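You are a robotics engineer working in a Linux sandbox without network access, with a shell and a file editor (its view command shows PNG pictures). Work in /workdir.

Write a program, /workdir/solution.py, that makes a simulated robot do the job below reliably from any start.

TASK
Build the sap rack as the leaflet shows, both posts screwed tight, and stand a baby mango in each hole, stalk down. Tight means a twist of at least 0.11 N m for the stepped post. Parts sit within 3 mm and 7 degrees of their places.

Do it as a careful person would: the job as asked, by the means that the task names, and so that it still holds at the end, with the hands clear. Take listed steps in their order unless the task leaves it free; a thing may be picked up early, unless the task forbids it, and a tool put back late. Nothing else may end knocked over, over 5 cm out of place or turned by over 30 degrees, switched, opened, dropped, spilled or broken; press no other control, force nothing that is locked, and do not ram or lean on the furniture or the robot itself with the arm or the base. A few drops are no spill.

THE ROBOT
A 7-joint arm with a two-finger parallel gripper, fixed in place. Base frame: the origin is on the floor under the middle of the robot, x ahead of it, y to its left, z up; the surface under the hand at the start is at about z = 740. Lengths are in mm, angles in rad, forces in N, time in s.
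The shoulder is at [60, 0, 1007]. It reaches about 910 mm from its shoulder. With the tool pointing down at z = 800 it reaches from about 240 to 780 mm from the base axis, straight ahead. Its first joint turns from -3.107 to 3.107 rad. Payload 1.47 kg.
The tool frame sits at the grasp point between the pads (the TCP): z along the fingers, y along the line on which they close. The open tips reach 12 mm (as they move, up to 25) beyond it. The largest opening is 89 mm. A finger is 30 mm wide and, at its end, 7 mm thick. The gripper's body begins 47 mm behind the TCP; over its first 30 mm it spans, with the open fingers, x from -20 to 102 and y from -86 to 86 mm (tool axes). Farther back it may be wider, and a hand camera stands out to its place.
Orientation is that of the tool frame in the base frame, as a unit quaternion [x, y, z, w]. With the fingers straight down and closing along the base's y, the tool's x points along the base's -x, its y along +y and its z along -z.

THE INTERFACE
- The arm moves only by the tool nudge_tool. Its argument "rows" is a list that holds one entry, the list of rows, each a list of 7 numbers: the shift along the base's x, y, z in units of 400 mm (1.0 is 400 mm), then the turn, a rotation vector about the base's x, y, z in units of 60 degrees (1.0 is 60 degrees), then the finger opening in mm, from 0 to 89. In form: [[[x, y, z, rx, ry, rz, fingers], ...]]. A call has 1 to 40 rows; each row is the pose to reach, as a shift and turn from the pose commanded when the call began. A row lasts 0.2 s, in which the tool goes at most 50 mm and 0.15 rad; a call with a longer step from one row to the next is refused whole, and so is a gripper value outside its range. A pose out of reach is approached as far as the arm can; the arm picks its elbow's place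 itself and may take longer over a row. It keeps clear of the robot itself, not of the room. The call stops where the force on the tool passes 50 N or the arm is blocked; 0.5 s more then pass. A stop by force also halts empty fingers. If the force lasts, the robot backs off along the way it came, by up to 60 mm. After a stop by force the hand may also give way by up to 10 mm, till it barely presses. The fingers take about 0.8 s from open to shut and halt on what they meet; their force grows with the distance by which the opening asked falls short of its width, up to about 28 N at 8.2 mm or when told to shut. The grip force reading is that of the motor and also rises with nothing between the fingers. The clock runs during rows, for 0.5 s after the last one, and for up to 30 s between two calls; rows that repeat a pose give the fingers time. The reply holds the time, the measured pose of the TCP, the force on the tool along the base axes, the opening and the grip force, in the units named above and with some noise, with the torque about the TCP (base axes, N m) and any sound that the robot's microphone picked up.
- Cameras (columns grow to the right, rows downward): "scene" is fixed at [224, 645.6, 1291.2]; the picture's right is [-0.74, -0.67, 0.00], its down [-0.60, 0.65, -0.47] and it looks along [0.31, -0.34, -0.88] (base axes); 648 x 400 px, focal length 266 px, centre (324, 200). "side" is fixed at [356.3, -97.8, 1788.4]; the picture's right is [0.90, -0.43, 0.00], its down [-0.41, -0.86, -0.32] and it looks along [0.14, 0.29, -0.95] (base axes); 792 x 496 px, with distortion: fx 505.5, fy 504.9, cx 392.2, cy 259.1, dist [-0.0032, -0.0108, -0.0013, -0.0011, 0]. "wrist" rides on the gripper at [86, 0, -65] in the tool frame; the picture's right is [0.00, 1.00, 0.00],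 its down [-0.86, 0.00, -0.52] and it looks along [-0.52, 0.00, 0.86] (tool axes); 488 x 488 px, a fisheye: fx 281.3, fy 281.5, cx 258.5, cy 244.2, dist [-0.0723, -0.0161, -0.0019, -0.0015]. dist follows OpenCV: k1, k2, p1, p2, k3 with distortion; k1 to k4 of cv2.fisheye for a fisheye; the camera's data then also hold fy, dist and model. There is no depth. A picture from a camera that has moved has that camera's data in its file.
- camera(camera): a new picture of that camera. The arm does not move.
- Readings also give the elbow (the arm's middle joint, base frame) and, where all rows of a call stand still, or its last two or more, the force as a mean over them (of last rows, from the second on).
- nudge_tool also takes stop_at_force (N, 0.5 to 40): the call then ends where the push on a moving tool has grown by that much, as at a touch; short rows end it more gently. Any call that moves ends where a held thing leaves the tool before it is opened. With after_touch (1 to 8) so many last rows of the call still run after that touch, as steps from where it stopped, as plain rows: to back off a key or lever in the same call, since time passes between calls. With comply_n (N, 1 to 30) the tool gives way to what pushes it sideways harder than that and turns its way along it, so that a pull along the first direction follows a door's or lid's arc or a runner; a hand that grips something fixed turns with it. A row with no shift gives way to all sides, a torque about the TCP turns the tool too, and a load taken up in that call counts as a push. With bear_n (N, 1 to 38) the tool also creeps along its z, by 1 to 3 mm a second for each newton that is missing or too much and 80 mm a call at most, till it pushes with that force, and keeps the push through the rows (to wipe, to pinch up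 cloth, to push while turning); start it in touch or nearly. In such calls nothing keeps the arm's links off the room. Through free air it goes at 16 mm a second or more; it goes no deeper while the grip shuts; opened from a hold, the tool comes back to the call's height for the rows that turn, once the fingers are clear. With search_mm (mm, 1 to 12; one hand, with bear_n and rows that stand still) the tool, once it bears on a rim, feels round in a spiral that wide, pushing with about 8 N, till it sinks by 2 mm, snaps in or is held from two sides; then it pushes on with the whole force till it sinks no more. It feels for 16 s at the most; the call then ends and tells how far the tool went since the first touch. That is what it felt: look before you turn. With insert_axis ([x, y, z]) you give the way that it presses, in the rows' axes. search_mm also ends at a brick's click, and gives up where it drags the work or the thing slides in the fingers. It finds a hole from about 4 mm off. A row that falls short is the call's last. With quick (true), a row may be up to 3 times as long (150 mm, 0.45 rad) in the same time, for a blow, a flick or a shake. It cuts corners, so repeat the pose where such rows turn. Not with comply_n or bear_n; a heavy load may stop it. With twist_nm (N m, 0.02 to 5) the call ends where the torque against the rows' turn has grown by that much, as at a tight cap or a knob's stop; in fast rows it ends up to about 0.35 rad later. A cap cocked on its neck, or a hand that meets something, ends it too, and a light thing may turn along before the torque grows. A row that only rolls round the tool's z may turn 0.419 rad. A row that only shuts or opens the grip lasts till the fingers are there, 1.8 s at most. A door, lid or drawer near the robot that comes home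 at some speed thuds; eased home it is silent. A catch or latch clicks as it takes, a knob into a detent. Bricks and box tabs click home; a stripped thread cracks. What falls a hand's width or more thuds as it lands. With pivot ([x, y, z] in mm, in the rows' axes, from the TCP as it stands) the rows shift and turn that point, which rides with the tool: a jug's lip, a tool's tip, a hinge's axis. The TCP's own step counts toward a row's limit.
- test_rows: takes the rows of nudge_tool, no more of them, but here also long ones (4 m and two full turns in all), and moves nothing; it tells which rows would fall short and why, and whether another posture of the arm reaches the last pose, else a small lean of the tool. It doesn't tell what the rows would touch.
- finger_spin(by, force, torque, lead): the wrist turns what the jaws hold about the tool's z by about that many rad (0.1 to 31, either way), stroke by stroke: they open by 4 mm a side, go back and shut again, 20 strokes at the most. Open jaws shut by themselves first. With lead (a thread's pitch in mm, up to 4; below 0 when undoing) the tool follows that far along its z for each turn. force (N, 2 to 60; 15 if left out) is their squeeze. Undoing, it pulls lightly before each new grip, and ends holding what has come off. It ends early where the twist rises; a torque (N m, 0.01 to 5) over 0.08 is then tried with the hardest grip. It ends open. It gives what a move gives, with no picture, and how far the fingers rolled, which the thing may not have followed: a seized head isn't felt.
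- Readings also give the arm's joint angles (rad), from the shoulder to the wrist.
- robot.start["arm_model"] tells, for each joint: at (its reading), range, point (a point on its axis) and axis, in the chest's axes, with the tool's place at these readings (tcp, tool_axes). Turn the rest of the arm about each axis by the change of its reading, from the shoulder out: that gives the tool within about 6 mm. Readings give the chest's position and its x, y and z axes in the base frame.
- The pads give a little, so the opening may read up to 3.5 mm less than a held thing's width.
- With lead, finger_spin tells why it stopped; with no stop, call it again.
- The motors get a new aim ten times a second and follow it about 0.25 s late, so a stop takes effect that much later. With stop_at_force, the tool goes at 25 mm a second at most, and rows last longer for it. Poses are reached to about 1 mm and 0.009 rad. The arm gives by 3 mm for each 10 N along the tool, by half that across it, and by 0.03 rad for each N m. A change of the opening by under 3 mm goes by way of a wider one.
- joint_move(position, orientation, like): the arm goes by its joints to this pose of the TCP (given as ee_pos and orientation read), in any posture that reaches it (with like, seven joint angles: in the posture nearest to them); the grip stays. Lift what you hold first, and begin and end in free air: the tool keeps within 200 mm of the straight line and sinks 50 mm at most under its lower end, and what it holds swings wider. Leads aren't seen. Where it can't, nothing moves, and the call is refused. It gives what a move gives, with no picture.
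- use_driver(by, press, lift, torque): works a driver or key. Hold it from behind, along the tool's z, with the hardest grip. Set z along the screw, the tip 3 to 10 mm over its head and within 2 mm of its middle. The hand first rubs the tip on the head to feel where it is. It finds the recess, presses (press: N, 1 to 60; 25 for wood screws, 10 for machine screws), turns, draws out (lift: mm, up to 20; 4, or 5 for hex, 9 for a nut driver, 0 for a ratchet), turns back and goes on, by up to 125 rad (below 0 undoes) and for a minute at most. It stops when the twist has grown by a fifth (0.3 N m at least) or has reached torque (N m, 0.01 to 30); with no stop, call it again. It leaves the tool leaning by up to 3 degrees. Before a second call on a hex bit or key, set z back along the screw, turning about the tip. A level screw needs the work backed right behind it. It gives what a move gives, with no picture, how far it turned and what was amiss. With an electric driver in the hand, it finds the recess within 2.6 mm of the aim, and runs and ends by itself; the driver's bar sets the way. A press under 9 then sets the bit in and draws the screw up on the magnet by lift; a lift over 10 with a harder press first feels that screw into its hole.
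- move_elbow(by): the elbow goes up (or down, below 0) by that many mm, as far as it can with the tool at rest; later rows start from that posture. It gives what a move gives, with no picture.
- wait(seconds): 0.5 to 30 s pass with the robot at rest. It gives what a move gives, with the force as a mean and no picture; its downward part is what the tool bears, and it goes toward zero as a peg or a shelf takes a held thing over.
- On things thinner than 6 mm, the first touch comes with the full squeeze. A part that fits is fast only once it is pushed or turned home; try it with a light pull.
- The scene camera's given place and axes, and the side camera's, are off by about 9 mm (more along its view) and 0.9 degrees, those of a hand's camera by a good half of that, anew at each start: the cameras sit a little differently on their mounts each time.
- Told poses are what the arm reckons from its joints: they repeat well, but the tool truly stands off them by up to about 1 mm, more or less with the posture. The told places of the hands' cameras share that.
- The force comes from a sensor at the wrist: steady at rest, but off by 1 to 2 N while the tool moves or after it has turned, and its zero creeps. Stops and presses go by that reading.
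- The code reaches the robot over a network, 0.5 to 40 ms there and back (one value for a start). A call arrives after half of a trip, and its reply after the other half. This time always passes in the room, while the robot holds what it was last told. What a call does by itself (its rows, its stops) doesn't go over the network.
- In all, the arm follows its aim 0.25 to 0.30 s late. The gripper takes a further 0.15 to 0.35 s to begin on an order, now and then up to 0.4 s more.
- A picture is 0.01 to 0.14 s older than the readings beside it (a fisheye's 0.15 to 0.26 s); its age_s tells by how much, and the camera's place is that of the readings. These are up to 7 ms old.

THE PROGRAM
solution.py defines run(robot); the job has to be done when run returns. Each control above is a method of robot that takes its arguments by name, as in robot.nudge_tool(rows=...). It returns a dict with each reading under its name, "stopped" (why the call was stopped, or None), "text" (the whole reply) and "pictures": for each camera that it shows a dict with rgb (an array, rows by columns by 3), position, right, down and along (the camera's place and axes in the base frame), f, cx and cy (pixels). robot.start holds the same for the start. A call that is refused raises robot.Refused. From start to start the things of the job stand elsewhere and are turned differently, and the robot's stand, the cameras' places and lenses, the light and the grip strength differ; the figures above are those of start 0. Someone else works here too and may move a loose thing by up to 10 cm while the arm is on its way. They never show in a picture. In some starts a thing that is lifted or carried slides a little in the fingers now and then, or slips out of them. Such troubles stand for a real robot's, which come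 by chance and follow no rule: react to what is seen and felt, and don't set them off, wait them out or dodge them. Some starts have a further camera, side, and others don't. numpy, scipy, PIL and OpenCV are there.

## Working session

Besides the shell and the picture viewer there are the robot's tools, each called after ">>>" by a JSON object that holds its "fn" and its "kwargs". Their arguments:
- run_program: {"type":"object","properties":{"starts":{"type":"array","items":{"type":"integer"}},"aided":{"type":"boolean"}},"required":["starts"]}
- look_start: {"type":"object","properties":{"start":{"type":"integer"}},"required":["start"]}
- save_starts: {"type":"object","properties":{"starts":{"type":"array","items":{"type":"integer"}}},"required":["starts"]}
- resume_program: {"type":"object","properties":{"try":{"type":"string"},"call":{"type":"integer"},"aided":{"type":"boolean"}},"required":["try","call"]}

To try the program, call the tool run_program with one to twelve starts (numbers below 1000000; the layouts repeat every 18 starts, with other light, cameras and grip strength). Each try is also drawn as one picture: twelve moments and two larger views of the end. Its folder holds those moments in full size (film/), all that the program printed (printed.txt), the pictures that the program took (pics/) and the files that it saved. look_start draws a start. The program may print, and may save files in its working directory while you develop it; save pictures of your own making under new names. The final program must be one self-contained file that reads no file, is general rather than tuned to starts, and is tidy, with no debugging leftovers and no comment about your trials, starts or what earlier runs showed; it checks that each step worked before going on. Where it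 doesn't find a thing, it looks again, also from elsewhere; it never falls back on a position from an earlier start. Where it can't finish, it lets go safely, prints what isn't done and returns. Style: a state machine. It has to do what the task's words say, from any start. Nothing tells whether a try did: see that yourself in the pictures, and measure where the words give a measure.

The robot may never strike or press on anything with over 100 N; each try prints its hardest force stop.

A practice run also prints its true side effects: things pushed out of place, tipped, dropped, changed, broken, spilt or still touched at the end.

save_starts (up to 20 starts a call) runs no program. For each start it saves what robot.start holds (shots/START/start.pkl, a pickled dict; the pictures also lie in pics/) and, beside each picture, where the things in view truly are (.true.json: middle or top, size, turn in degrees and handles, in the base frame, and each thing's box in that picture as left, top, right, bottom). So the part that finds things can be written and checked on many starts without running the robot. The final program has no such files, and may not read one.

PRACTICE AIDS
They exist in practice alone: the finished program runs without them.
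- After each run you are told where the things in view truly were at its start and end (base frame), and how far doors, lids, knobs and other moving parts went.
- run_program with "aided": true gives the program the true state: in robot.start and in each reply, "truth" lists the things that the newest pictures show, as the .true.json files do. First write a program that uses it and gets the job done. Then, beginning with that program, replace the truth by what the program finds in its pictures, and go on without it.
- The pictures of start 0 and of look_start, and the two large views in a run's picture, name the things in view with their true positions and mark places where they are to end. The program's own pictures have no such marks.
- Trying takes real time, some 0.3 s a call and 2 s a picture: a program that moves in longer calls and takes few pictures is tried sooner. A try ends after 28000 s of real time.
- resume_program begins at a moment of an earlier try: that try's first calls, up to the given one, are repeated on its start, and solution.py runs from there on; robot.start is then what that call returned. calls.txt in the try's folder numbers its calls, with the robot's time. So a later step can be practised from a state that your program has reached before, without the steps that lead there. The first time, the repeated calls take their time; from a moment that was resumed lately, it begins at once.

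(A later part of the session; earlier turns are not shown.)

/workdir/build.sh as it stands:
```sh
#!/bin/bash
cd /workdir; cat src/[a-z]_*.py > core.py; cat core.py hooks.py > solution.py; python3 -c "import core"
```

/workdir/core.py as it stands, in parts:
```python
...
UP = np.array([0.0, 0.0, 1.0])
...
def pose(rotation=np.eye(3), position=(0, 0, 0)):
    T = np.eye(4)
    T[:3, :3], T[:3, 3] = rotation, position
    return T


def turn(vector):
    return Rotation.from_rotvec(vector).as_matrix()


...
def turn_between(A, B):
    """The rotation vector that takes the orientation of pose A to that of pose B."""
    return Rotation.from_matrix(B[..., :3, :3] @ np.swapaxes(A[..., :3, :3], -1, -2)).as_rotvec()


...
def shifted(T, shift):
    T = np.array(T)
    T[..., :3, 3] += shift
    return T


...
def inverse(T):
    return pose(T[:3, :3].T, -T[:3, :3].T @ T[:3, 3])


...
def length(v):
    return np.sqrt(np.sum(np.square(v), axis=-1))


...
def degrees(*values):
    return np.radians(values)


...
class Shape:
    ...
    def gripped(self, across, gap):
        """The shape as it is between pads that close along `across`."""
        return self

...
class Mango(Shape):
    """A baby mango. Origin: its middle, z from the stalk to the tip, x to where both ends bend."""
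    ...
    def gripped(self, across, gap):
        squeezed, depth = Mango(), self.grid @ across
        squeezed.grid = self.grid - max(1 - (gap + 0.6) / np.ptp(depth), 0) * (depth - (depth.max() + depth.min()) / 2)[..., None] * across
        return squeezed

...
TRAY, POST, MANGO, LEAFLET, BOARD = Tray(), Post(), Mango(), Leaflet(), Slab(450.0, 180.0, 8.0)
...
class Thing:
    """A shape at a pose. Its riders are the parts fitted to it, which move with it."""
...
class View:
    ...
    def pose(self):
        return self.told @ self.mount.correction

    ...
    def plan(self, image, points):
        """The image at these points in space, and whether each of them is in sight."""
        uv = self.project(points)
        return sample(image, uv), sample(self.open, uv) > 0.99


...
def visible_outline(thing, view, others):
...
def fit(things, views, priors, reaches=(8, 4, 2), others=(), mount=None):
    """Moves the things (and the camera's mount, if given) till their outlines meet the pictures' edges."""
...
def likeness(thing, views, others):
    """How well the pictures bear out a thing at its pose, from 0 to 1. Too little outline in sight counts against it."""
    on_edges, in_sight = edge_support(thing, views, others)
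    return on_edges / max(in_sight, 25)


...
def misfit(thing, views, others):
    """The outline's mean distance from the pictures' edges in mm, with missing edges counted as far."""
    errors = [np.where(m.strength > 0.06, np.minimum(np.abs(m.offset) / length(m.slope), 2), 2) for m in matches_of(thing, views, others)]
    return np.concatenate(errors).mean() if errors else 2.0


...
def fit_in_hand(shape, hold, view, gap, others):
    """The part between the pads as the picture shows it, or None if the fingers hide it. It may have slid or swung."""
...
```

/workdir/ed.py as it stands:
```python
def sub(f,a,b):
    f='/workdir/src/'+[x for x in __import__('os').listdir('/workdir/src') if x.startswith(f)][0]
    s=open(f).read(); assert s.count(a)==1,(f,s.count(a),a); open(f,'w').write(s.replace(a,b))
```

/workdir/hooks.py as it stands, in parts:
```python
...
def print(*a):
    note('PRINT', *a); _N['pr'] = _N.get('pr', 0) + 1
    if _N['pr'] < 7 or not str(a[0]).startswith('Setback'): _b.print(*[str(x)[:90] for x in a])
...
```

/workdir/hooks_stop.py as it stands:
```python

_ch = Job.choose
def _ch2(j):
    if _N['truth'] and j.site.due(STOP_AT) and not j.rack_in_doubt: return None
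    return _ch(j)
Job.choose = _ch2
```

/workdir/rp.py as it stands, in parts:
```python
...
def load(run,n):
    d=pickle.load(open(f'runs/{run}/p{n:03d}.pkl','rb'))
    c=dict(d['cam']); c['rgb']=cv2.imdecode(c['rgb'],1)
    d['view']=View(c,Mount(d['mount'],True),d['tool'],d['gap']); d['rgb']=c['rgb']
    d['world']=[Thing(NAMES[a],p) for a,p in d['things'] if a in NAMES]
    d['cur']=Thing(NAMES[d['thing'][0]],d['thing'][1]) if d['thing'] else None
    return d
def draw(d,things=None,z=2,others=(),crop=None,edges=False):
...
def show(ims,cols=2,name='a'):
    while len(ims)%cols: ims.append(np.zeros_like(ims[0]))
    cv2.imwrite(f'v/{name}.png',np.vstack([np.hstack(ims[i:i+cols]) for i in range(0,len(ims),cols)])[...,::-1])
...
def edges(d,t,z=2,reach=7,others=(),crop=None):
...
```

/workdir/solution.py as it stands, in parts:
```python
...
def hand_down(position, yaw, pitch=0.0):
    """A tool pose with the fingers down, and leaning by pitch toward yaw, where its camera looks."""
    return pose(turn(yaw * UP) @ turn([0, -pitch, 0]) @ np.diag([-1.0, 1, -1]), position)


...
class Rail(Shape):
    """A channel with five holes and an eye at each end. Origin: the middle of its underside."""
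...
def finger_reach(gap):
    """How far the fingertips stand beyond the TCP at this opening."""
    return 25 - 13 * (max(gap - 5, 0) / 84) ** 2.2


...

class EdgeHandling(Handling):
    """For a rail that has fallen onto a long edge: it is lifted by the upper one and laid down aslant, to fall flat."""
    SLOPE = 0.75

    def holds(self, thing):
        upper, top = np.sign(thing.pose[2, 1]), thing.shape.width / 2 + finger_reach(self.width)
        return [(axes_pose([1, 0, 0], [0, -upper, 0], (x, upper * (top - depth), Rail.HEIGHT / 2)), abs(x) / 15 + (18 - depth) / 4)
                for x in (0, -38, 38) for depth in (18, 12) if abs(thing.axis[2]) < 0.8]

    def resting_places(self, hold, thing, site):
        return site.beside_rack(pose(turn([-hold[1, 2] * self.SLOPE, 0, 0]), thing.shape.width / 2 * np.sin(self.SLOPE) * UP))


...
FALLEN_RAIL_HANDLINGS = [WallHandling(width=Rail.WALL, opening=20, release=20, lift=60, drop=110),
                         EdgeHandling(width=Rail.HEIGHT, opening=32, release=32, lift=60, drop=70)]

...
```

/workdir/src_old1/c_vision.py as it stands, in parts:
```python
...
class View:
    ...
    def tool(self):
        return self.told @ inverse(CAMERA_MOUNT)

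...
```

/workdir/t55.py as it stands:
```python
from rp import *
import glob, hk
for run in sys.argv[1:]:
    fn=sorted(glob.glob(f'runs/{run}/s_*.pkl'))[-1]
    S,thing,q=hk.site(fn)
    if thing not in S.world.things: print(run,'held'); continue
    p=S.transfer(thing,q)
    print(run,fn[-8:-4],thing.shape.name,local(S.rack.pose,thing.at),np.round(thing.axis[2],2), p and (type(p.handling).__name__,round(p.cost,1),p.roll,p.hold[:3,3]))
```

View /workdir/v/a.png

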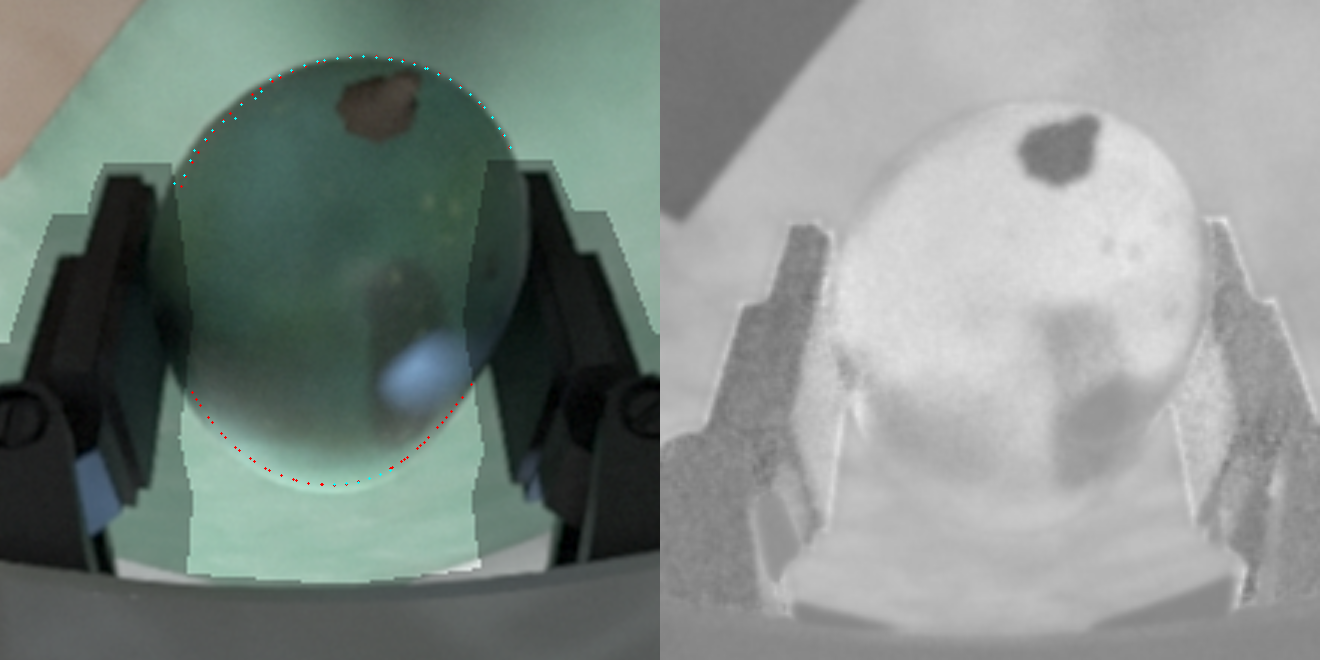

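```bash
cd /workdir && grep -h ">see_in_hand" runs/0[234]*/log.txt | awk '{n=$2; for(i=1;i<=NF;i++) if($i ~ /^lk/) {v=substr($i,3); c[n" "int(v*10)/10]++}} END{for(k in c) print k, c[k]}' | sort | tr '\n' ';'; echo; cat > t67.py <<'E'
from rp import *
import glob,copy,os,random
random.seed(1)
files=[]
for run in sorted(glob.glob('runs/02[5-8]*')+glob.glob('runs/034*')):
    pic=None
    for l in open(run+'/log.txt'):
        w=l.split()
        if len(w)==3 and w[1]=='pic': pic=int(w[2])
        if w and w[0]=='>see_in_hand' and w[1]=='mango':
            lk=float([x for x in w if x.startswith('lk')][0][2:])
            if lk<0.62 or random.random()<0.03: files.append((run[5:],pic,lk))
print(len(files))
for run,pic,lk in files[:60]:
    d=load(run,pic); v=d['view']; 
    if d['hold'] is None: continue
    base=v.tool@inverse(d['hold']); out=[]
    for cue in ('green','colour'):
        Mango.cue=cue
        s=fit_in_hand(MANGO,d['hold'],v,d['gap'],d['world'])
        if s: out.append(f"{s.likeness:.2f} d{length(s.at-base[:3,3]):.1f} a{np.degrees(length(turn_between(base,s.pose))):.0f}")
    print(run,pic,out)
E
python3 t67.py
```

```text
d 0.1 2;d 0.2 3;d 0.3 5;d 0.4 6;d 0.5 6;d 0.6 12;d 0.7 11;d 0.8 51;d 0.9 177;d 1 159;e 0.6 3;e 0.7 3;e 0.8 16;e 0.9 90;e 1 39;mango 0.4 5;mango 0.5 12;mango 0.6 39;mango 0.7 105;mango 0.8 214;mango 0.9 239;mango 1 71;t 0.7 3;t 0.8 11;t 0.9 128;t 1 64;
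45
025_start1001 96 ['0.88 d3.4 a1', '0.99 d3.4 a1']
025_start108 53 ['0.58 d1.4 a1', '0.96 d1.1 a1']
025_start108 69 ['0.73 d1.2 a2', '1.00 d0.7 a2']
025_start108 89 ['0.56 d1.6 a0', '0.98 d1.6 a1']
025_start1128 47 ['0.81 d1.1 a1', '0.97 d0.7 a1']
025_start1128 65 ['0.91 d2.3 a1', '0.99 d2.5 a1']
025_start1128 101 ['0.93 d3.3 a3', '1.00 d3.2 a4']
025_start1128 113 ['0.56 d10.9 a18', '0.57 d10.3 a26']
025_start1256 103 ['0.51 d1.4 a1', '0.99 d1.9 a1']
025_start1383 95 ['0.57 d0.6 a2', '0.82 d0.7 a2']
025_start1383 96 ['0.59 d2.8 a1', '0.87 d3.0 a2']
025_start1510 77 ['0.78 d2.3 a2', '0.91 d5.8 a2']
025_start235 95 ['0.89 d2.9 a1', '0.93 d2.9 a1']
025_start235 96 ['0.47 d9.0 a16', '0.43 d3.9 a2']
025_start235 97 ['0.43 d3.5 a1', '0.53 d3.4 a2']
025_start489 47 ['1.00 d0.8 a1', '0.98 d0.8 a1']
025_start489 111 ['0.83 d2.3 a2', '0.93 d1.9 a3']
025_start619 50 ['0.66 d0.7 a1', '1.00 d0.8 a1']
025_start619 98 ['0.54 d2.0 a1', '0.97 d2.2 a1']
025_start619 109 ['0.95 d2.0 a1', '0.98 d2.1 a1']
025_start746 59 ['0.69 d0.8 a1', '0.94 d0.9 a1']
025_start746 60 ['0.90 d1.8 a1', '0.93 d1.8 a1']
025_start873 89 ['0.97 d1.2 a3', '0.95 d1.2 a3']
026_start160293 80 ['0.83 d0.4 a0', '0.93 d0.5 a1']
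026_start302698 80 ['0.45 d6.9 a9', '0.93 d2.6 a7']
026_start558884 92 ['0.55 d3.5 a1', '1.00 d1.9 a2']
026_start673258 91 ['1.00 d2.3 a2', '0.98 d2.4 a2']
026_start76238 127 ['0.54 d1.9 a1', '0.97 d1.7 a1']
026_start770436 67 ['0.93 d2.9 a1', '0.91 d3.2 a1']
026_start770436 95 ['0.53 d1.4 a1', '0.98 d1.3 a1']
026_start948191 90 ['0.74 d0.3 a1', '0.85 d0.4 a1']
027_start191269 91 ['0.44 d1.8 a0', '0.92 d2.4 a1']
027_start548178 59 ['0.68 d2.7 a5', '0.94 d2.8 a3']
027_start593739 65 ['0.81 d0.5 a0', '0.99 d1.3 a1']
027_start834437 47 ['0.61 d1.5 a1', '0.97 d1.2 a2']
027_start941533 100 ['0.61 d4.2 a1', '0.99 d1.5 a2']
027_start972382 81 ['0.78 d2.9 a1', '0.93 d3.2 a2']
027_start972382 104 ['0.81 d0.4 a2', '0.99 d0.5 a1']
028_start110365 135 ['0.55 d1.1 a0', '0.94 d2.0 a1']
028_start152885 62 ['0.51 d0.6 a2', '0.99 d0.6 a2']
028_start326575 71 ['1.00 d1.0 a3', '1.00 d1.0 a3']
028_start398163 72 ['0.95 d2.0 a1', '0.99 d2.5 a1']
028_start551823 133 ['0.87 d1.0 a1', '0.97 d0.6 a1']
028_start745524 105 ['0.48 d1.9 a1', '0.96 d2.4 a1']
028_start852078 88 ['0.89 d1.6 a1', '1.00 d1.6 a2']
```

```bash
cd /workdir && cat > t68.py <<'E'
from rp import *
ims=[]
for cue in ('green','colour'):
  for run,pic in [('025_start1128',113),('025_start235',96),('025_start235',97),('025_start1510',77),('026_start302698',80)]:
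    d=load(run,pic); v=d['view']; Mango.cue=cue
    s=fit_in_hand(MANGO,d['hold'],v,d['gap'],d['world'])
    ims.append(edges(d,s,z=1.5 if 0 else 2,reach=4,crop=(s.at,190)))
show(ims,5)
E
python3 t68.py
```

```text
(no output)
```

View /workdir/v/a.png

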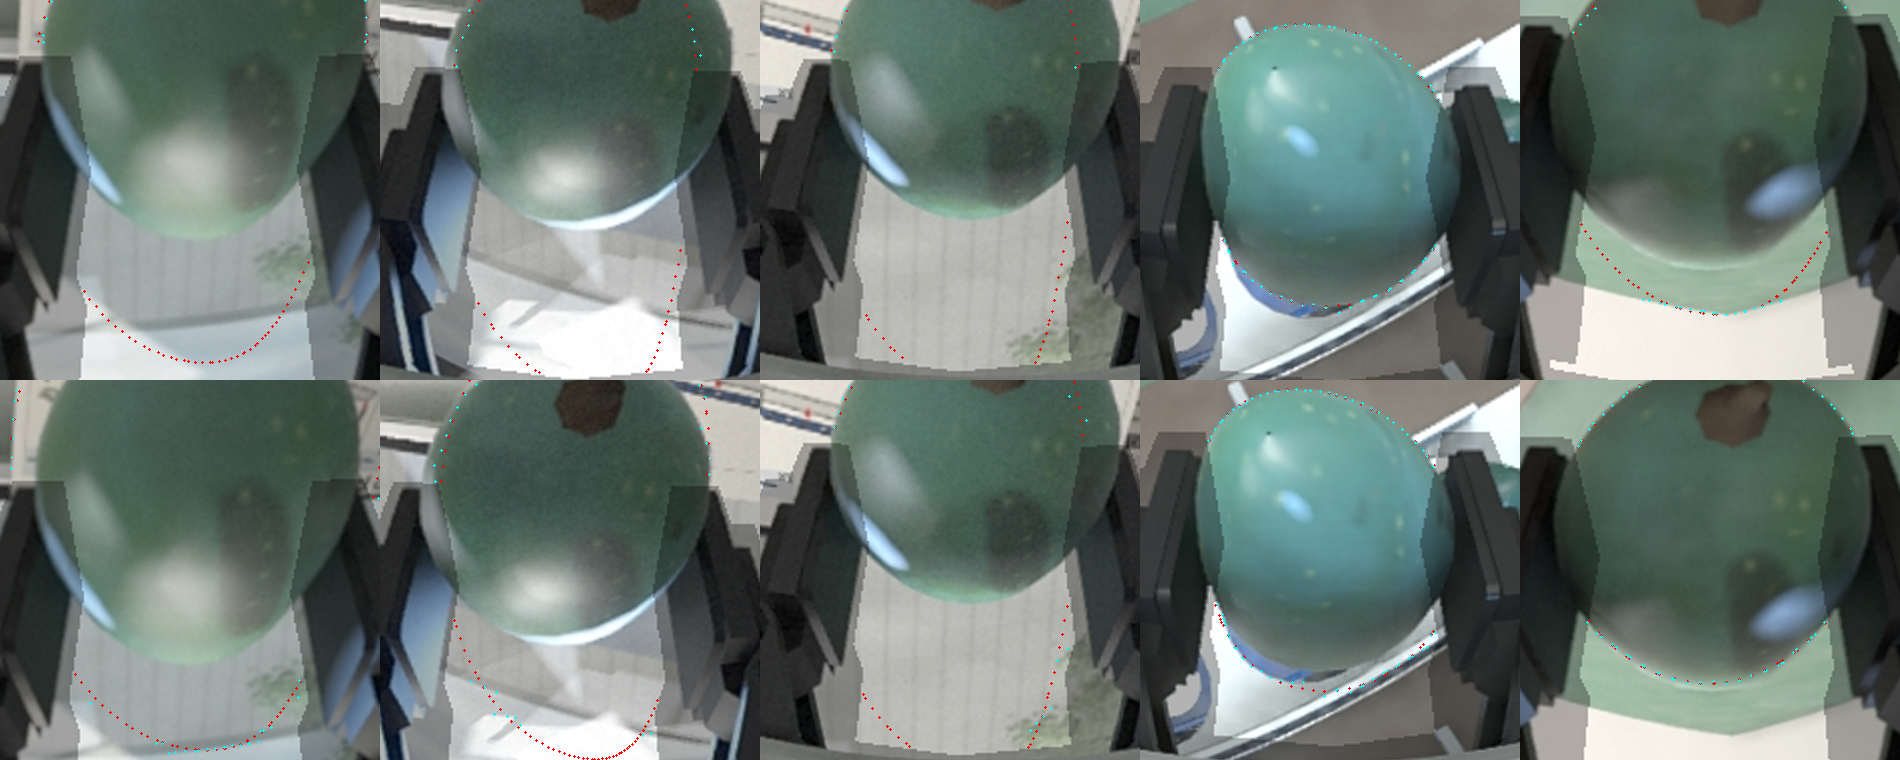

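```bash
cd /workdir && grep -B3 -A12 "pic 113$" runs/025_start1128/log.txt | cut -c1-170; grep -B14 -A22 "pic 96$" runs/025_start235/log.txt | cut -c1-170; cat > t68.py <<'E'
from rp import *
ims=[]
Mango.cue='colour'
for run,pic in [('025_start1128',113),('025_start235',96),('025_start235',97)]:
    d=load(run,pic); view=v=d['view']; hold=d['hold']; shape=MANGO.gripped(hold[:3,1],d['gap']); R=[]
    print(d['gap'],np.degrees(np.arccos(-view.tool[2,2])),inverse(hold)[:3,3])
    weights = np.diag(1 / np.array([1.5, 1, 1.5, 0.02, 0.04, 0.02])) @ np.kron(np.eye(2), view.tool[:3, :3].T)
    for slide,swing in itertools.product((0,8,16,24),(0,.25,-.25,.5,-.5,.8,-.8)):
        thing = Thing(shape, shifted(view.tool @ pose(turn([0, swing, 0])) @ inverse(hold), -slide * UP))
        for reaches in ((14, 7), (4, 3)):
            fit([thing], [view], [(thing.pose, weights)], reaches, d['world'])
        X=inverse(view.tool)@thing.pose
        R.append((round(float(likeness(thing,[view],d['world'])),2),round(float(misfit(thing,[view],d['world'])),2),slide,swing,X[:3,3],np.degrees(turn_between(inverse(hold),X)),thing))
    R.sort(key=lambda r:-r[0])
    for r in R[:5]: print('  ',*r[:-1])
    ims.append(edges(d,R[0][-1],z=1,reach=4))
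show(ims,3)
E
python3 t68.py
```

```text
== recover after #541
  #542 nudge_ t941 [525.6 330.1 954.4] F[ 0.4  0.3 -2. ] g50.9/7.0   
== carry after #542
  #544 pic 113
   >see_in_hand  mango [527.3 330.  950.6] y-118.2 e-68.9 lk0.56 | err [ -6.7 -14.    8.6] true y-118 t40
   inhand [ 2.8 -1.2  2.5] [ 2.1 15.8  2. ]
  #545 joint_ t944 [527.3 333.9 957.6] F[-0.5  0.1 -1.2] g50.9/7.2 dq0.00 J[0.3 0.2 0.  2.3 2.  1.  0.6]   
  #547 pic 114
   >see_in_hand  mango [527.  326.5 954. ] y74.1 e-74.2 lk0.78 | err [ -5.  -25.5   4. ] true y-100 t57
   inhand [ 5.7 -1.9 -6.3] [ 0.7 -4.3  4.1]
  #548 joint_ t946 [585.  289.6 956.2] F[ 0.4  0.1 -2.3] g50.9/6.5 dq0.00 J[0.4 0.1 0.  2.2 1.8 0.5 0.9]   
  #550 pic 115
   >see_in_hand  mango [582.5 281.2 954.7] y-71.7 e-86.9 lk0.69 | err [-11.5 -20.8  11.7] true y-116 t39
   inhand [ 5.7 -1.9 -6.3] [ 0.7 -4.3  4.1]
  #551 nudge_ t948 [585.3 289.5 956.9] F[ 0.3  0.  -2.1] g50.9/6.9   
   goal [582.4 281.1 864.8] p tray [473.5 388.8 754.9] y-44.8 e0.0 lk0.74 | err [ 0.5 -0.2 -1.1] true y-45 t0
  #453 joint_move REFUSED it found no way there; nothing moved {'position': [555.6416797279752, 154.52142776937978, 953.7853319071576], 'orientation': [-0.143031283285937
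  #454 joint_ t830 [492.5 316.2 996.3] F[-0.8  0.3 -1.5] g51.3/6.2 dq0.01 J[-0.8  0.1  1.3  2.7 -0.2 -0.7  2.4]   
  #455 joint_ t832 [555.1 154.2 953.7] F[-0.9 -0.1 -2.2] g50.8/6.5 dq0.02 J[-1.   0.3  1.4  2.7  0.4 -0.8  2.6]   
  #457 pic 95
   >see_in_hand  mango [563.4 156.5 944.6] y-132.2 e-85.7 lk0.89 | err [ 1.4 -0.5  0.6] true y-140 t85
   inhand [ 4.2 -0.3 11.9] [ 5.1 -0.6  2.1]
  #458 nudge_ t834 [556.5 154.5 953.6] F[-1.  -0.3 -2.2] g50.8/6.1   
   goal [563.9 156.6 854.6] p tray [509.6 211.2 754.8] y-44.8 e0.0 lk0.76 | err [ 0.6 -0.8 -1.2] true y-45 t0
== stand after #458
  #459 nudge_ t836 [555.7 154.  910.6] F[ 0.  -0.1 -1.7] g51.3/5.8 {'stop_at_force': 4} stopped in row 11: the force on the tool changed by as much as was asked; the comm
PRINT Setback: the mango met something on its way into the hole.
== recover after #459
  #460 nudge_ t838 [556.6 155.  954.1] F[ 0.  -0.1 -1.7] g51.3/6.0   
== carry after #460
  #462 pic 96
   >see_in_hand  mango [565.8 156.6 953.6] y10.6 e-77.3 lk0.47 | err [-7.2 -4.4 10.6] true y-160 t36
   inhand [-4.  -1.3  8.3] [  4.5 -16.8   3.3]
  #463 joint_move REFUSED it found no way there; nothing moved {'position': [557.9832990382205, 152.3460391032694, 1010.0], 'orientation': [-0.39909525953962416, 0.816949
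  #464 joint_ t841 [564.7 136.3 941.5] F[-0.2 -0.2 -1.3] g51.3/6.2 dq0.03 J[-0.6  0.   1.1  2.6  0.6 -0.4  2.3]   
  #465 joint_ t842 [ 557.8  152.6 1010.5] F[ 0.5  0.  -1.2] g51.3/5.8 dq0.01 J[-0.4 -0.3  0.8  2.5  0.8 -0.   1.9]   
  #466 joint_ t844 [560.1 149.4 956.6] F[-0.1 -0.3 -1.9] g51.3/5.7 dq0.24 J[-0.2 -0.   0.3  2.3  1.2  0.7  1.2]   
  #468 pic 97
   >see_in_hand  mango [565.2 153.7 955.6] y-53.0 e-86.5 lk0.43 | err [-1.8 -9.3 14.6] true y-116 t23
   inhand [-3.3 -2.9  5.2] [  4.9 -15.6   2.7]
PRINT Setback: the baby mango cannot be brought to its place.
== recover after #468
== put_back after #468
  #469 joint_ t847 [537.2 189.  929.4] F[ 0.6  0.1 -1.3] g51.3/6.4 dq0.03 J[-0.1 -0.   0.4  2.3  0.3  0.5  1.5]   
  #470 joint_ t849 [499.4 323.2 959.8] F[ 1.1 -0.1 -0.7] g51.3/6.0 dq0.02 J[ 0.  -0.   0.6  2.4 -0.7  0.2  1.9]   
  #471 joint_ t851 [328.3 441.1 935.5] F[ 0.9  0.2 -0.1] g51.3/6.2 dq0.03 J[ 0.1 -0.   0.8  2.4 -1.7 -0.   2.2]   
  #472 joint_move REFUSED it found no way there; nothing moved {'position': [180.2445218523228, 383.627931325762, 863.2969353030303], 'orientation': [0.7647506947069728, 
  #473 joint_ t852 [236.  431.5 899.2] F[ 2.3 -0.7 -0.9] g51.3/6.0 dq0.12 J[ 0.2 -0.   0.8  2.4 -2.1 -0.2  2.3]   
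  #474 joint_ t854 [180.1 383.6 863.2] F[-0.3  1.1 -1. ] g51.3/5.8 dq0.07 J[ 0.1 -0.1  1.   2.4 -2.6 -0.3  2.5]   
  #475 nudge_ t859 [181.7 384.  779.1] F[ 0.1  0.7 -0.2] g51.3/5.8 {'stop_at_force': 3}  
  #476 nudge_ t860 [180.8 384.3 779. ] F[0.2 0.2 0.2] g69.9/0.0   
  #477 nudge_ t863 [180.7 382.9 863.9] F[-0.1  0.3 -0.5] g69.9/0.0   
== choose after #477
50.9 60.70530681341406 [ 8.2  0.  11.8]
   0.73 0.69 8 0.5 [17.7 -1.1 15. ] [ 0.5 40.6 -0.5]
   0.7 0.72 8 0.8 [19.8  0.1 11.3] [-0.3 46.7  1.8]
   0.56 0.96 0 0.5 [13.9  0.1  3.2] [ 0.1 26.1 -0.8]
   0.54 0.97 8 0.25 [15.   1.6 10.7] [ 0.7 13.5 -1.9]
   0.53 0.98 16 0.8 [28.6  0.3 11.1] [-0.1 35.5  3.3]
51.3 61.76368367439248 [ 4.2 -0.3 11.9]
   0.64 0.71 0 0.8 [2.4 0.5 8.1] [ 1.  36.9 -0.8]
   0.54 1.05 16 0 [20.5 -0.5 17.2] [-0.2  0.4  0.3]
   0.53 0.98 8 0.5 [16.9 -0.4 15.9] [ 0.1 41.1 -0.6]
   0.53 1.06 8 0.8 [20.3 -1.  13.1] [-0.1 49.3 -2.9]
   0.53 0.98 16 0.8 [24.6 -1.6 12.1] [ 0.4 43.8 -0.5]
51.3 48.95128364564636 [-4.  -1.3  8.3]
   0.64 0.81 8 0.8 [13.8  0.3 17.4] [ 0.4 60.4 -1.1]
   0.64 0.81 16 0.8 [14.1  0.3 17. ] [ 0.1 60.8 -1.6]
   0.58 0.95 0 0.8 [ 1.2 -0.3  8.9] [-0.5 49.7  0.6]
   0.54 1.01 16 -0.8 [ 8.7 -3.  12.8] [  1.3 -42.4  -0.9]
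   0.53 1.09 0 0 [-2.5 -2.7  5.7] [-0.7  2.3  0.6]
```

View /workdir/v/a.png

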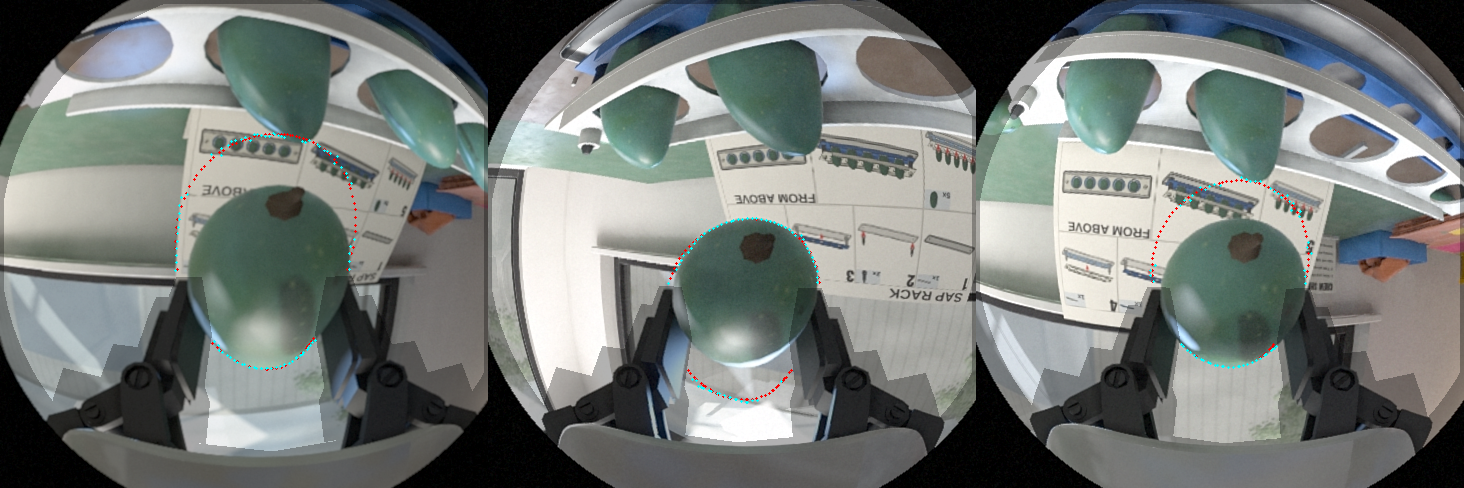

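```bash
cd /workdir && python3 - <<'E'
from ed import sub
sub('b', '''        """The shape as it is between pads that close along `across`."""
        return self
''', '''        """The ways in which the shape may look between pads that close along `across`."""
        return [self]
''')
sub('b', '''        squeezed, depth = Mango(), self.grid @ across
        squeezed.grid = self.grid - max(1 - (gap + 0.6) / np.ptp(depth), 0) * (depth - (depth.max() + depth.min()) / 2)[..., None] * across
        return squeezed
''', '''        """It is squeezed a little, and above the table it is no greener than what lies behind it."""
        looks, depth = [Mango(), Mango()], self.grid @ across
        squeeze = max(1 - (gap + 0.6) / np.ptp(depth), 0) * (depth - (depth.max() + depth.min()) / 2)
        for look, cue in zip(looks, ('green', 'colour')):
            look.cue, look.grid = cue, self.grid - squeeze[..., None] * across
        return looks
''')
sub('d', '''    shape, fitted = shape.gripped(hold[:3, 1], gap), []
    if len(visible_outline(Thing(shape, view.tool @ inverse(hold)), view, others)[0]) < 20:
''', '''    looks, fitted = shape.gripped(hold[:3, 1], gap), []
    if len(visible_outline(Thing(looks[0], view.tool @ inverse(hold)), view, others)[0]) < 20:
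''')
sub('d', '''    for slide, swing in [(0, 0), (0, 0.25), (0, -0.25), (12, 0), (0, 0.55), (0, -0.55)]:
        thing = Thing(shape, shifted''', '''    for (slide, swing), look in itertools.product([(0, 0), (0, 0.25), (0, -0.25), (12, 0), (0, 0.55), (0, -0.55)], looks):
        thing = Thing(look, shifted''')
sub('g', '''    doubt: float = 0.0      # a picture must show it to have slid by more than this to be believed
''', '''    doubt: float = 0.0      # a picture must show it to have slid by more than this to be believed
    likeness: float = 0.42  # the least with which it counts as seen in the fingers
''')
sub('g', "drop=90, doubt=3.5)", "drop=90, doubt=3.5, likeness=0.66)")
sub('h', "seen.likeness < 0.7 * self.SURE:", "seen.likeness < self.plan.handling.likeness:")
E
./build.sh; cat > t67.py <<'E'
from rp import *
import glob,copy,os,random
files=[]
for run in sorted(glob.glob('runs/02[6-8]*')+glob.glob('runs/034*')):
    pic=None
    for l in open(run+'/log.txt'):
        w=l.split()
        if len(w)==3 and w[1]=='pic': pic=int(w[2])
        if w and w[0]=='>see_in_hand' and w[1]=='mango':
            lk=float([x for x in w if x.startswith('lk')][0][2:])
            if lk<0.77: files.append((run[5:],pic,lk))
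print(len(files)); L=[]
for run,pic,lk in files:
    d=load(run,pic); v=d['view']; 
    if d['hold'] is None: continue
    base=v.tool@inverse(d['hold'])
    s=fit_in_hand(MANGO,d['hold'],v,d['gap'],d['world'])
    if s:
        dd,a=length(s.at-base[:3,3]),np.degrees(length(turn_between(base,s.pose))); L.append(s.likeness)
        if s.likeness<0.8 or dd>3.5 or a>5.7: print(run,pic,lk,s.shape.cue,f"{s.likeness:.2f} d{dd:.1f} a{a:.0f}")
print(np.round(np.percentile(L,[0,5,25,50])*100))
E
python3 t67.py
```

```text
71
026_start140898 47 0.75 green 0.75 d0.3 a1
026_start140898 56 0.76 green 0.76 d2.1 a1
026_start302698 80 0.45 colour 0.93 d2.6 a7
026_start532042 121 0.74 green 0.74 d1.8 a3
026_start532042 122 0.67 colour 0.79 d2.1 a3
026_start673258 68 0.76 green 0.76 d1.8 a1
026_start76238 119 0.74 green 0.74 d2.0 a2
026_start76238 120 0.68 green 0.68 d1.4 a2
026_start770436 53 0.76 green 0.76 d0.8 a1
026_start948191 83 0.75 green 0.75 d2.6 a1
026_start948191 90 0.74 green 0.74 d0.3 a1
027_start185615 74 0.75 green 0.75 d6.0 a1
027_start191269 92 0.64 colour 0.91 d3.8 a4
027_start320757 47 0.76 green 0.76 d1.8 a2
027_start363860 103 0.76 green 0.76 d0.9 a2
027_start363860 110 0.76 green 0.76 d2.3 a1
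027_start593739 96 0.7 green 0.70 d1.9 a2
027_start785713 101 0.72 green 0.72 d2.0 a2
027_start941533 101 0.73 colour 0.99 d3.6 a2
028_start152885 80 0.76 green 0.76 d1.7 a1
028_start152885 103 0.75 green 0.75 d0.9 a1
028_start326575 47 0.76 green 0.76 d0.6 a0
028_start326575 55 0.76 green 0.76 d2.0 a5
028_start398163 94 0.76 green 0.76 d3.6 a2
028_start584343 89 0.76 green 0.76 d3.0 a1
028_start745524 89 0.76 green 0.76 d1.6 a2
[68. 74. 76. 93.]
```

```bash
cd /workdir && sed -i 's/likeness=0.66)/likeness=0.62)/' src/g_parts.py && ./build.sh && cat > t69.py <<'E'
from rp import *
import glob
ims=[]
for run in ['040_start972136','040_start563597']:
    fs=sorted(glob.glob(f'runs/{run}/p*.pkl'))[-2:]
    for f in fs:
        d=load(run,int(f[-7:-4])); ims.append(draw(d,[d['cur']],z=1))
    print([t for t in d['truth'] if 'rail' in t['name']])
show(ims,4)
E
python3 t69.py | cut -c1-700
```

```text
[{'name': 'rest rail', 'centre': [367.0, 353.0, 783.0], 'size': [448.0, 56.0, 18.0], 'yaw': 135.0, 'tilt': 0, 'foot_top_z': [774.0, 792.0]}, {'name': 'guide rail', 'centre': [441.0, 425.0, 761.0], 'size': [448.0, 78.0, 18.0], 'yaw': -45.0, 'tilt': 174, 'foot_top_z': [748.0, 774.0]}]
[{'name': 'rest rail', 'centre': [424.0, -61.0, 761.0], 'size': [448.0, 56.0, 18.0], 'yaw': -90.0, 'tilt': 171, 'foot_top_z': [748.0, 774.0]}, {'name': 'guide rail', 'centre': [640.0, -60.0, 765.0], 'size': [448.0, 78.0, 18.0], 'yaw': -90.0, 'tilt': 0, 'foot_top_z': [756.0, 774.0]}]
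```

View /workdir/v/a.png

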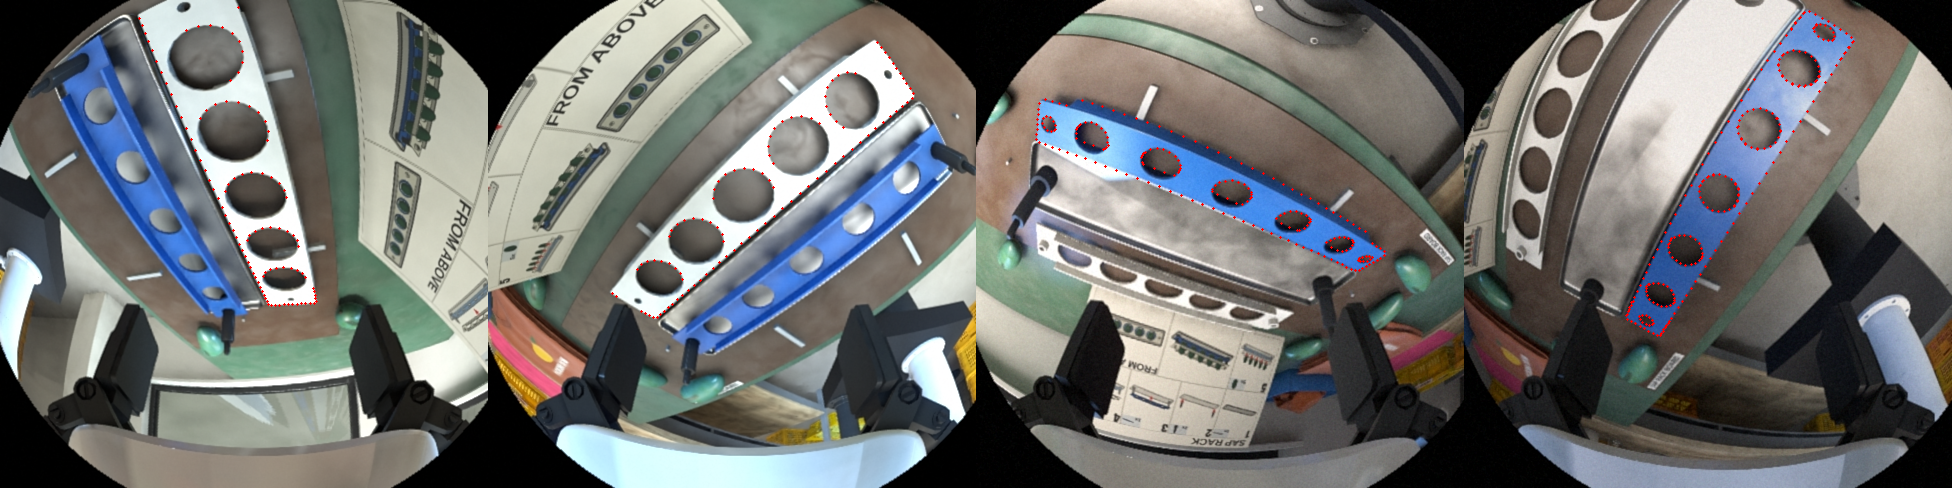

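```bash
cd /workdir && python3 - <<'E'
from ed import sub
sub('g', '''class EdgeHandling(Handling):''', '''class StripHandling(RailHandling):
    """For an upturned rail that lies close to the rack: it is held by the strip between its middle hole and an edge."""

    def holds(self, thing):
        y, z = (thing.shape.width / 2 + np.sqrt(thing.shape.hole ** 2 - 15 ** 2)) / 2, Rail.HEIGHT + finger_reach(self.width)
        return [(self.UPTURNED @ hand_down((0, side * y, z - depth), 0), (12 - depth) / 4)
                for side in (-1, 1) for depth in (12, 9) if thing.upturned]


class EdgeHandling(Handling):''')
sub('g', '''                         EdgeHandling(width=Rail.HEIGHT, opening=32, release=32, lift=60, drop=70)]''',
'''                         EdgeHandling(width=Rail.HEIGHT, opening=32, release=32, lift=60, drop=70),
                         StripHandling(width=12, opening=32, release=32, lift=60, drop=70)]''')
E
./build.sh; python3 t55.py 040_start972136 040_start563597; ls runs/040_start972136/s_* runs/040_start563597/s_* | tr '\n' ' '; grep -n "cannot be reached" -B12 -m1 runs/040_start972136/log.txt | cut -c1-120;  grep -n "cannot be reached" -B12 -m1 runs/040_start563597/log.txt | cut -c1-120; (cat hooks_stop.py; echo "STOP_AT = MANGO") >> solution.py
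```

```text
040_start972136 0340 guide rail [  1.1 101.5  21.5] -0.99 ('StripHandling', np.float64(12.0), 0.0, array([ -0. ,  33.1, -12.9]))
040_start563597 0247 rest rail [  0.4 -84.4  21.6] -0.99 ('StripHandling', np.float64(15.0), 0.0, array([ -0. , -20.4, -15.9]))
runs/040_start563597/s_0034.pkl runs/040_start563597/s_0052.pkl runs/040_start563597/s_0078.pkl runs/040_start563597/s_0097.pkl runs/040_start563597/s_0108.pkl runs/040_start563597/s_0127.pkl runs/040_start563597/s_0153.pkl runs/040_start563597/s_0171.pkl runs/040_start563597/s_0180.pkl runs/040_start563597/s_0191.pkl runs/040_start563597/s_0198.pkl runs/040_start563597/s_0205.pkl runs/040_start563597/s_0212.pkl runs/040_start563597/s_0219.pkl runs/040_start563597/s_0226.pkl runs/040_start563597/s_0233.pkl runs/040_start563597/s_0240.pkl runs/040_start563597/s_0247.pkl runs/040_start972136/s_0034.pkl runs/040_start972136/s_0052.pkl runs/040_start972136/s_0078.pkl runs/040_start972136/s_0096.pkl runs/040_start972136/s_0122.pkl runs/040_start972136/s_0140.pkl runs/040_start972136/s_0149.pkl runs/040_start972136/s_0160.pkl runs/040_start972136/s_0178.pkl runs/040_start972136/s_0189.pkl runs/040_start972136/s_0217.pkl runs/040_start972136/s_0235.pkl runs/040_start972136/s_0253.pkl runs/040_start972136/s_0271.pkl runs/040_start972136/s_0280.pkl runs/040_start972136/s_0291.pkl runs/040_start972136/s_0298.pkl runs/040_start972136/s_0305.pkl runs/040_start972136/s_0312.pkl runs/040_start972136/s_0319.pkl runs/040_start972136/s_0326.pkl runs/040_start972136/s_0333.pkl runs/040_start972136/s_0340.pkl 381-    d post [220.3 501.  802.1] y-58.3 e90.0 lk0.96 | err [ 0.3 -0.  -0.9] true y-156 t0
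382-    t rail [367.1 353.7 782. ] y-45.1 e-0.0 lk0.92 | err [ 0.1  0.7 -1. ] true y135 t0
383-    e rail [440.5 425.1 760. ] y135.1 e-0.0 lk1.00 | err [-0.5  0.1 -1. ] true y-45 t174
384-   cpu 25s
385-== choose after #291
386-== locate after #291
387-  #292 nudge_ t692 [421.8 439.9 970.4] F[ 0.2 -0.6 -0.1] g88.8/0.2   
388-  #293 joint_ t694 [440.  440.2 969.4] F[-0.1 -0.6 -0.1] g88.8/0.1 dq0.04 J[ 0.8  0.4  0.   1.5 -0.   1.2 -0.7]   
389-  #295 pic 63
390-  #296 joint_ t698 [364.6 424.9 956.3] F[ 0.4 -0.5  0. ] g88.8/0.0 dq0.12 J[ 0.9  0.1  0.1  2.  -0.3  0.9 -1.9]   
391-  #298 pic 64
392-   >locate e rail [440.2 425.2 759.7] y135.1 e-0.1 lk1.00 | err [-0.8  0.2 -1.3] true y-45 t174
393:PRINT Setback: the guide rail cannot be reached.
248-    d post [508.9 148.3 801.9] y132.2 e90.0 lk0.94 | err [-1.1  0.3 -1.1] true y-50 t0
249-    d post [ 508.6 -267.7  802. ] y132.2 e90.0 lk0.89 | err [-0.4  0.3 -1. ] true y-113 t0
250-    t rail [422.9 -60.4 760. ] y90.4 e-0.1 lk0.95 | err [-1.1  0.6 -1. ] true y-90 t171
251-   cpu 41s
252-== choose after #191
253-== locate after #191
254-  #192 nudge_ t473 [461.6 -40.6 986.9] F[ 0.1  0.1 -0.3] g88.7/0.1   
255-  #193 joint_ t474 [416.3 -47.6 967.9] F[0.3 0.  0. ] g88.7/0.1 dq0.02 J[-0.1 -0.4 -0.   2.4 -0.   1.1 -2.2]   
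256-  #195 pic 42
257-  #196 joint_ t478 [ 424.  -226.5  881.6] F[0.3 0.  0. ] g88.7/0.0 dq0.00 J[-1.1  0.6  0.3  1.7  0.5  1.7 -2.5]   
258-  #198 pic 43
259-   >locate t rail [423.2 -60.4 760.4] y90.5 e0.1 lk0.96 | err [-0.8  0.6 -0.6] true y-90 t171
260:PRINT Setback: the rest rail cannot be reached.
```

>>> {"fn": "resume_program", "kwargs": {"try": "040_start972136", "call": 291, "aided": true}}

```text
start 972136: the program ran to its end; ended at 824 s after 94 calls; force stops 0; side effects: none; picture: runs/042_start972136/film.png
truly, at the start (base frame, mm): rest rail middle [271.0, 244.0, 765.0], turned 137.0 degrees; guide rail middle [460.0, 446.0, 765.0], turned -45.0 degrees; baby mango middle [282.0, 804.0, 763.0], turned -35.0 degrees; baby mango middle [92.0, 625.0, 771.0], turned 50.0 degrees; baby mango middle [60.0, 502.0, 771.0], turned 127.0 degrees; baby mango middle [751.0, 269.0, 763.0], turned 174.0 degrees; baby mango middle [545.0, 46.0, 771.0], turned -57.0 degrees; stepped post middle [257.0, 627.0, 799.0], turned -142.0 degrees; stepped post middle [682.0, 107.0, 799.0], turned 133.0 degrees; drip tray middle [368.0, 354.0, 756.0], turned -45.0 degrees; sap rack board middle [368.0, 354.0, 749.0], turned -45.0 degrees
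truly, at the end (base frame, mm): rest rail middle [367.0, 353.0, 783.0], turned 135.0 degrees; guide rail middle [368.0, 354.0, 841.0], turned -45.0 degrees; baby mango middle [282.0, 804.0, 763.0], turned -35.0 degrees; baby mango middle [92.0, 625.0, 771.0], turned 50.0 degrees; baby mango middle [60.0, 502.0, 771.0], turned 127.0 degrees; baby mango middle [751.0, 269.0, 763.0], turned 174.0 degrees; baby mango middle [545.0, 46.0, 771.0], turned -57.0 degrees; stepped post middle [220.0, 501.0, 803.0], turned -156.0 degrees; stepped post middle [515.0, 207.0, 803.0], turned 149.0 degrees; drip tray middle [368.0, 354.0, 756.0], turned -45.0 degrees; sap rack board middle [368.0, 354.0, 749.0], turned -45.0 degrees; sap rack leaflet middle [533.0, 636.0, 873.0], turned -47.0 degrees
```

>>> {"fn": "resume_program", "kwargs": {"try": "040_start563597", "call": 191, "aided": true}}

```text
start 563597: the program ran to its end; ended at 668 s after 133 calls; force stops 0; side effects: none; picture: runs/043_start563597/film.png
truly, at the start (base frame, mm): rest rail middle [395.0, -60.0, 765.0], turned -90.0 degrees; guide rail middle [640.0, -60.0, 765.0], turned -90.0 degrees; baby mango middle [718.0, 298.0, 766.0], turned -6.0 degrees; baby mango middle [507.0, 327.0, 771.0], turned 5.0 degrees; baby mango middle [398.0, 263.0, 771.0], turned 82.0 degrees; baby mango middle [719.0, -358.0, 765.0], turned -29.0 degrees; baby mango middle [417.0, -403.0, 771.0], turned -102.0 degrees; stepped post middle [617.0, 271.0, 799.0], turned -53.0 degrees; stepped post middle [581.0, -494.0, 799.0], turned -144.0 degrees; drip tray middle [510.0, -60.0, 756.0], turned -90.0 degrees; sap rack board middle [510.0, -60.0, 749.0], turned -90.0 degrees
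truly, at the end (base frame, mm): rest rail middle [510.0, -60.0, 783.0], turned 90.0 degrees; guide rail middle [510.0, -61.0, 841.0], turned -90.0 degrees; baby mango middle [718.0, 298.0, 766.0], turned -6.0 degrees; baby mango middle [507.0, 327.0, 771.0], turned 5.0 degrees; baby mango middle [398.0, 263.0, 771.0], turned 82.0 degrees; baby mango middle [719.0, -358.0, 765.0], turned -30.0 degrees; baby mango middle [417.0, -403.0, 771.0], turned -102.0 degrees; stepped post middle [510.0, 148.0, 803.0], turned -50.0 degrees; stepped post middle [509.0, -268.0, 803.0], turned -113.0 degrees; drip tray middle [510.0, -60.0, 756.0], turned -90.0 degrees; sap rack board middle [510.0, -60.0, 749.0], turned -90.0 degrees; sap rack leaflet middle [813.0, 32.0, 873.0], turned -93.0 degrees
```

```bash
cd /workdir && ./build.sh && cat > fresh.py <<'E'
import random,sys,glob
used={int(d.split('start')[1]) for d in glob.glob('runs/*_start*')}
out=[]
for l in map(int,sys.argv[1:]):
    while True:
        n=18*random.randrange(100,55000)+l
        if n not in used: break
    out.append(n)
print(out)
E
python3 fresh.py 1 3 6 7 11 15 5 10 4 8 14 16; cat sm.sh
```

```text
[862255, 907221, 738078, 590029, 181523, 181041, 937193, 651826, 351886, 93374, 99536, 645766]
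#!/bin/bash
# summary of runs: states sequence + checks
for d in /workdir/runs/$1*; do f=$d/log.txt; echo "--- $(basename $d): $(tail -1 $f)"
grep -n '^==\|PRINT' $f | sed 's/ after #[0-9]*//; s/== //; s/PRINT Setback//' | grep -v ':choose\|:grasp\|:carry\|:survey\|:calibrate\|:recover' | cut -c1-70| sed 's/check_mango/cm/; s/locate/L/; s/straighten/STR/' | tr '\n' ' '; echo
[ -n "$2" ] && grep -A1 '>check_mango' $f | grep -v '^--' | sed 's/.*lk\(....\) | err \(.*\) true y.* t\(.*\)/\1 \2 t\3/' | paste - - | sed 's/\t.*local/ local/; s/  */ /g'
done
```

```bash
cd /workdir && ls runs | tail -5 && diff <(cat core.py hooks.py) solution.py && echo "solution = core + logging hooks"
```

```text
041_start740263
041_start825362
041_start970834
042_start972136
043_start563597
solution = core + logging hooks
```

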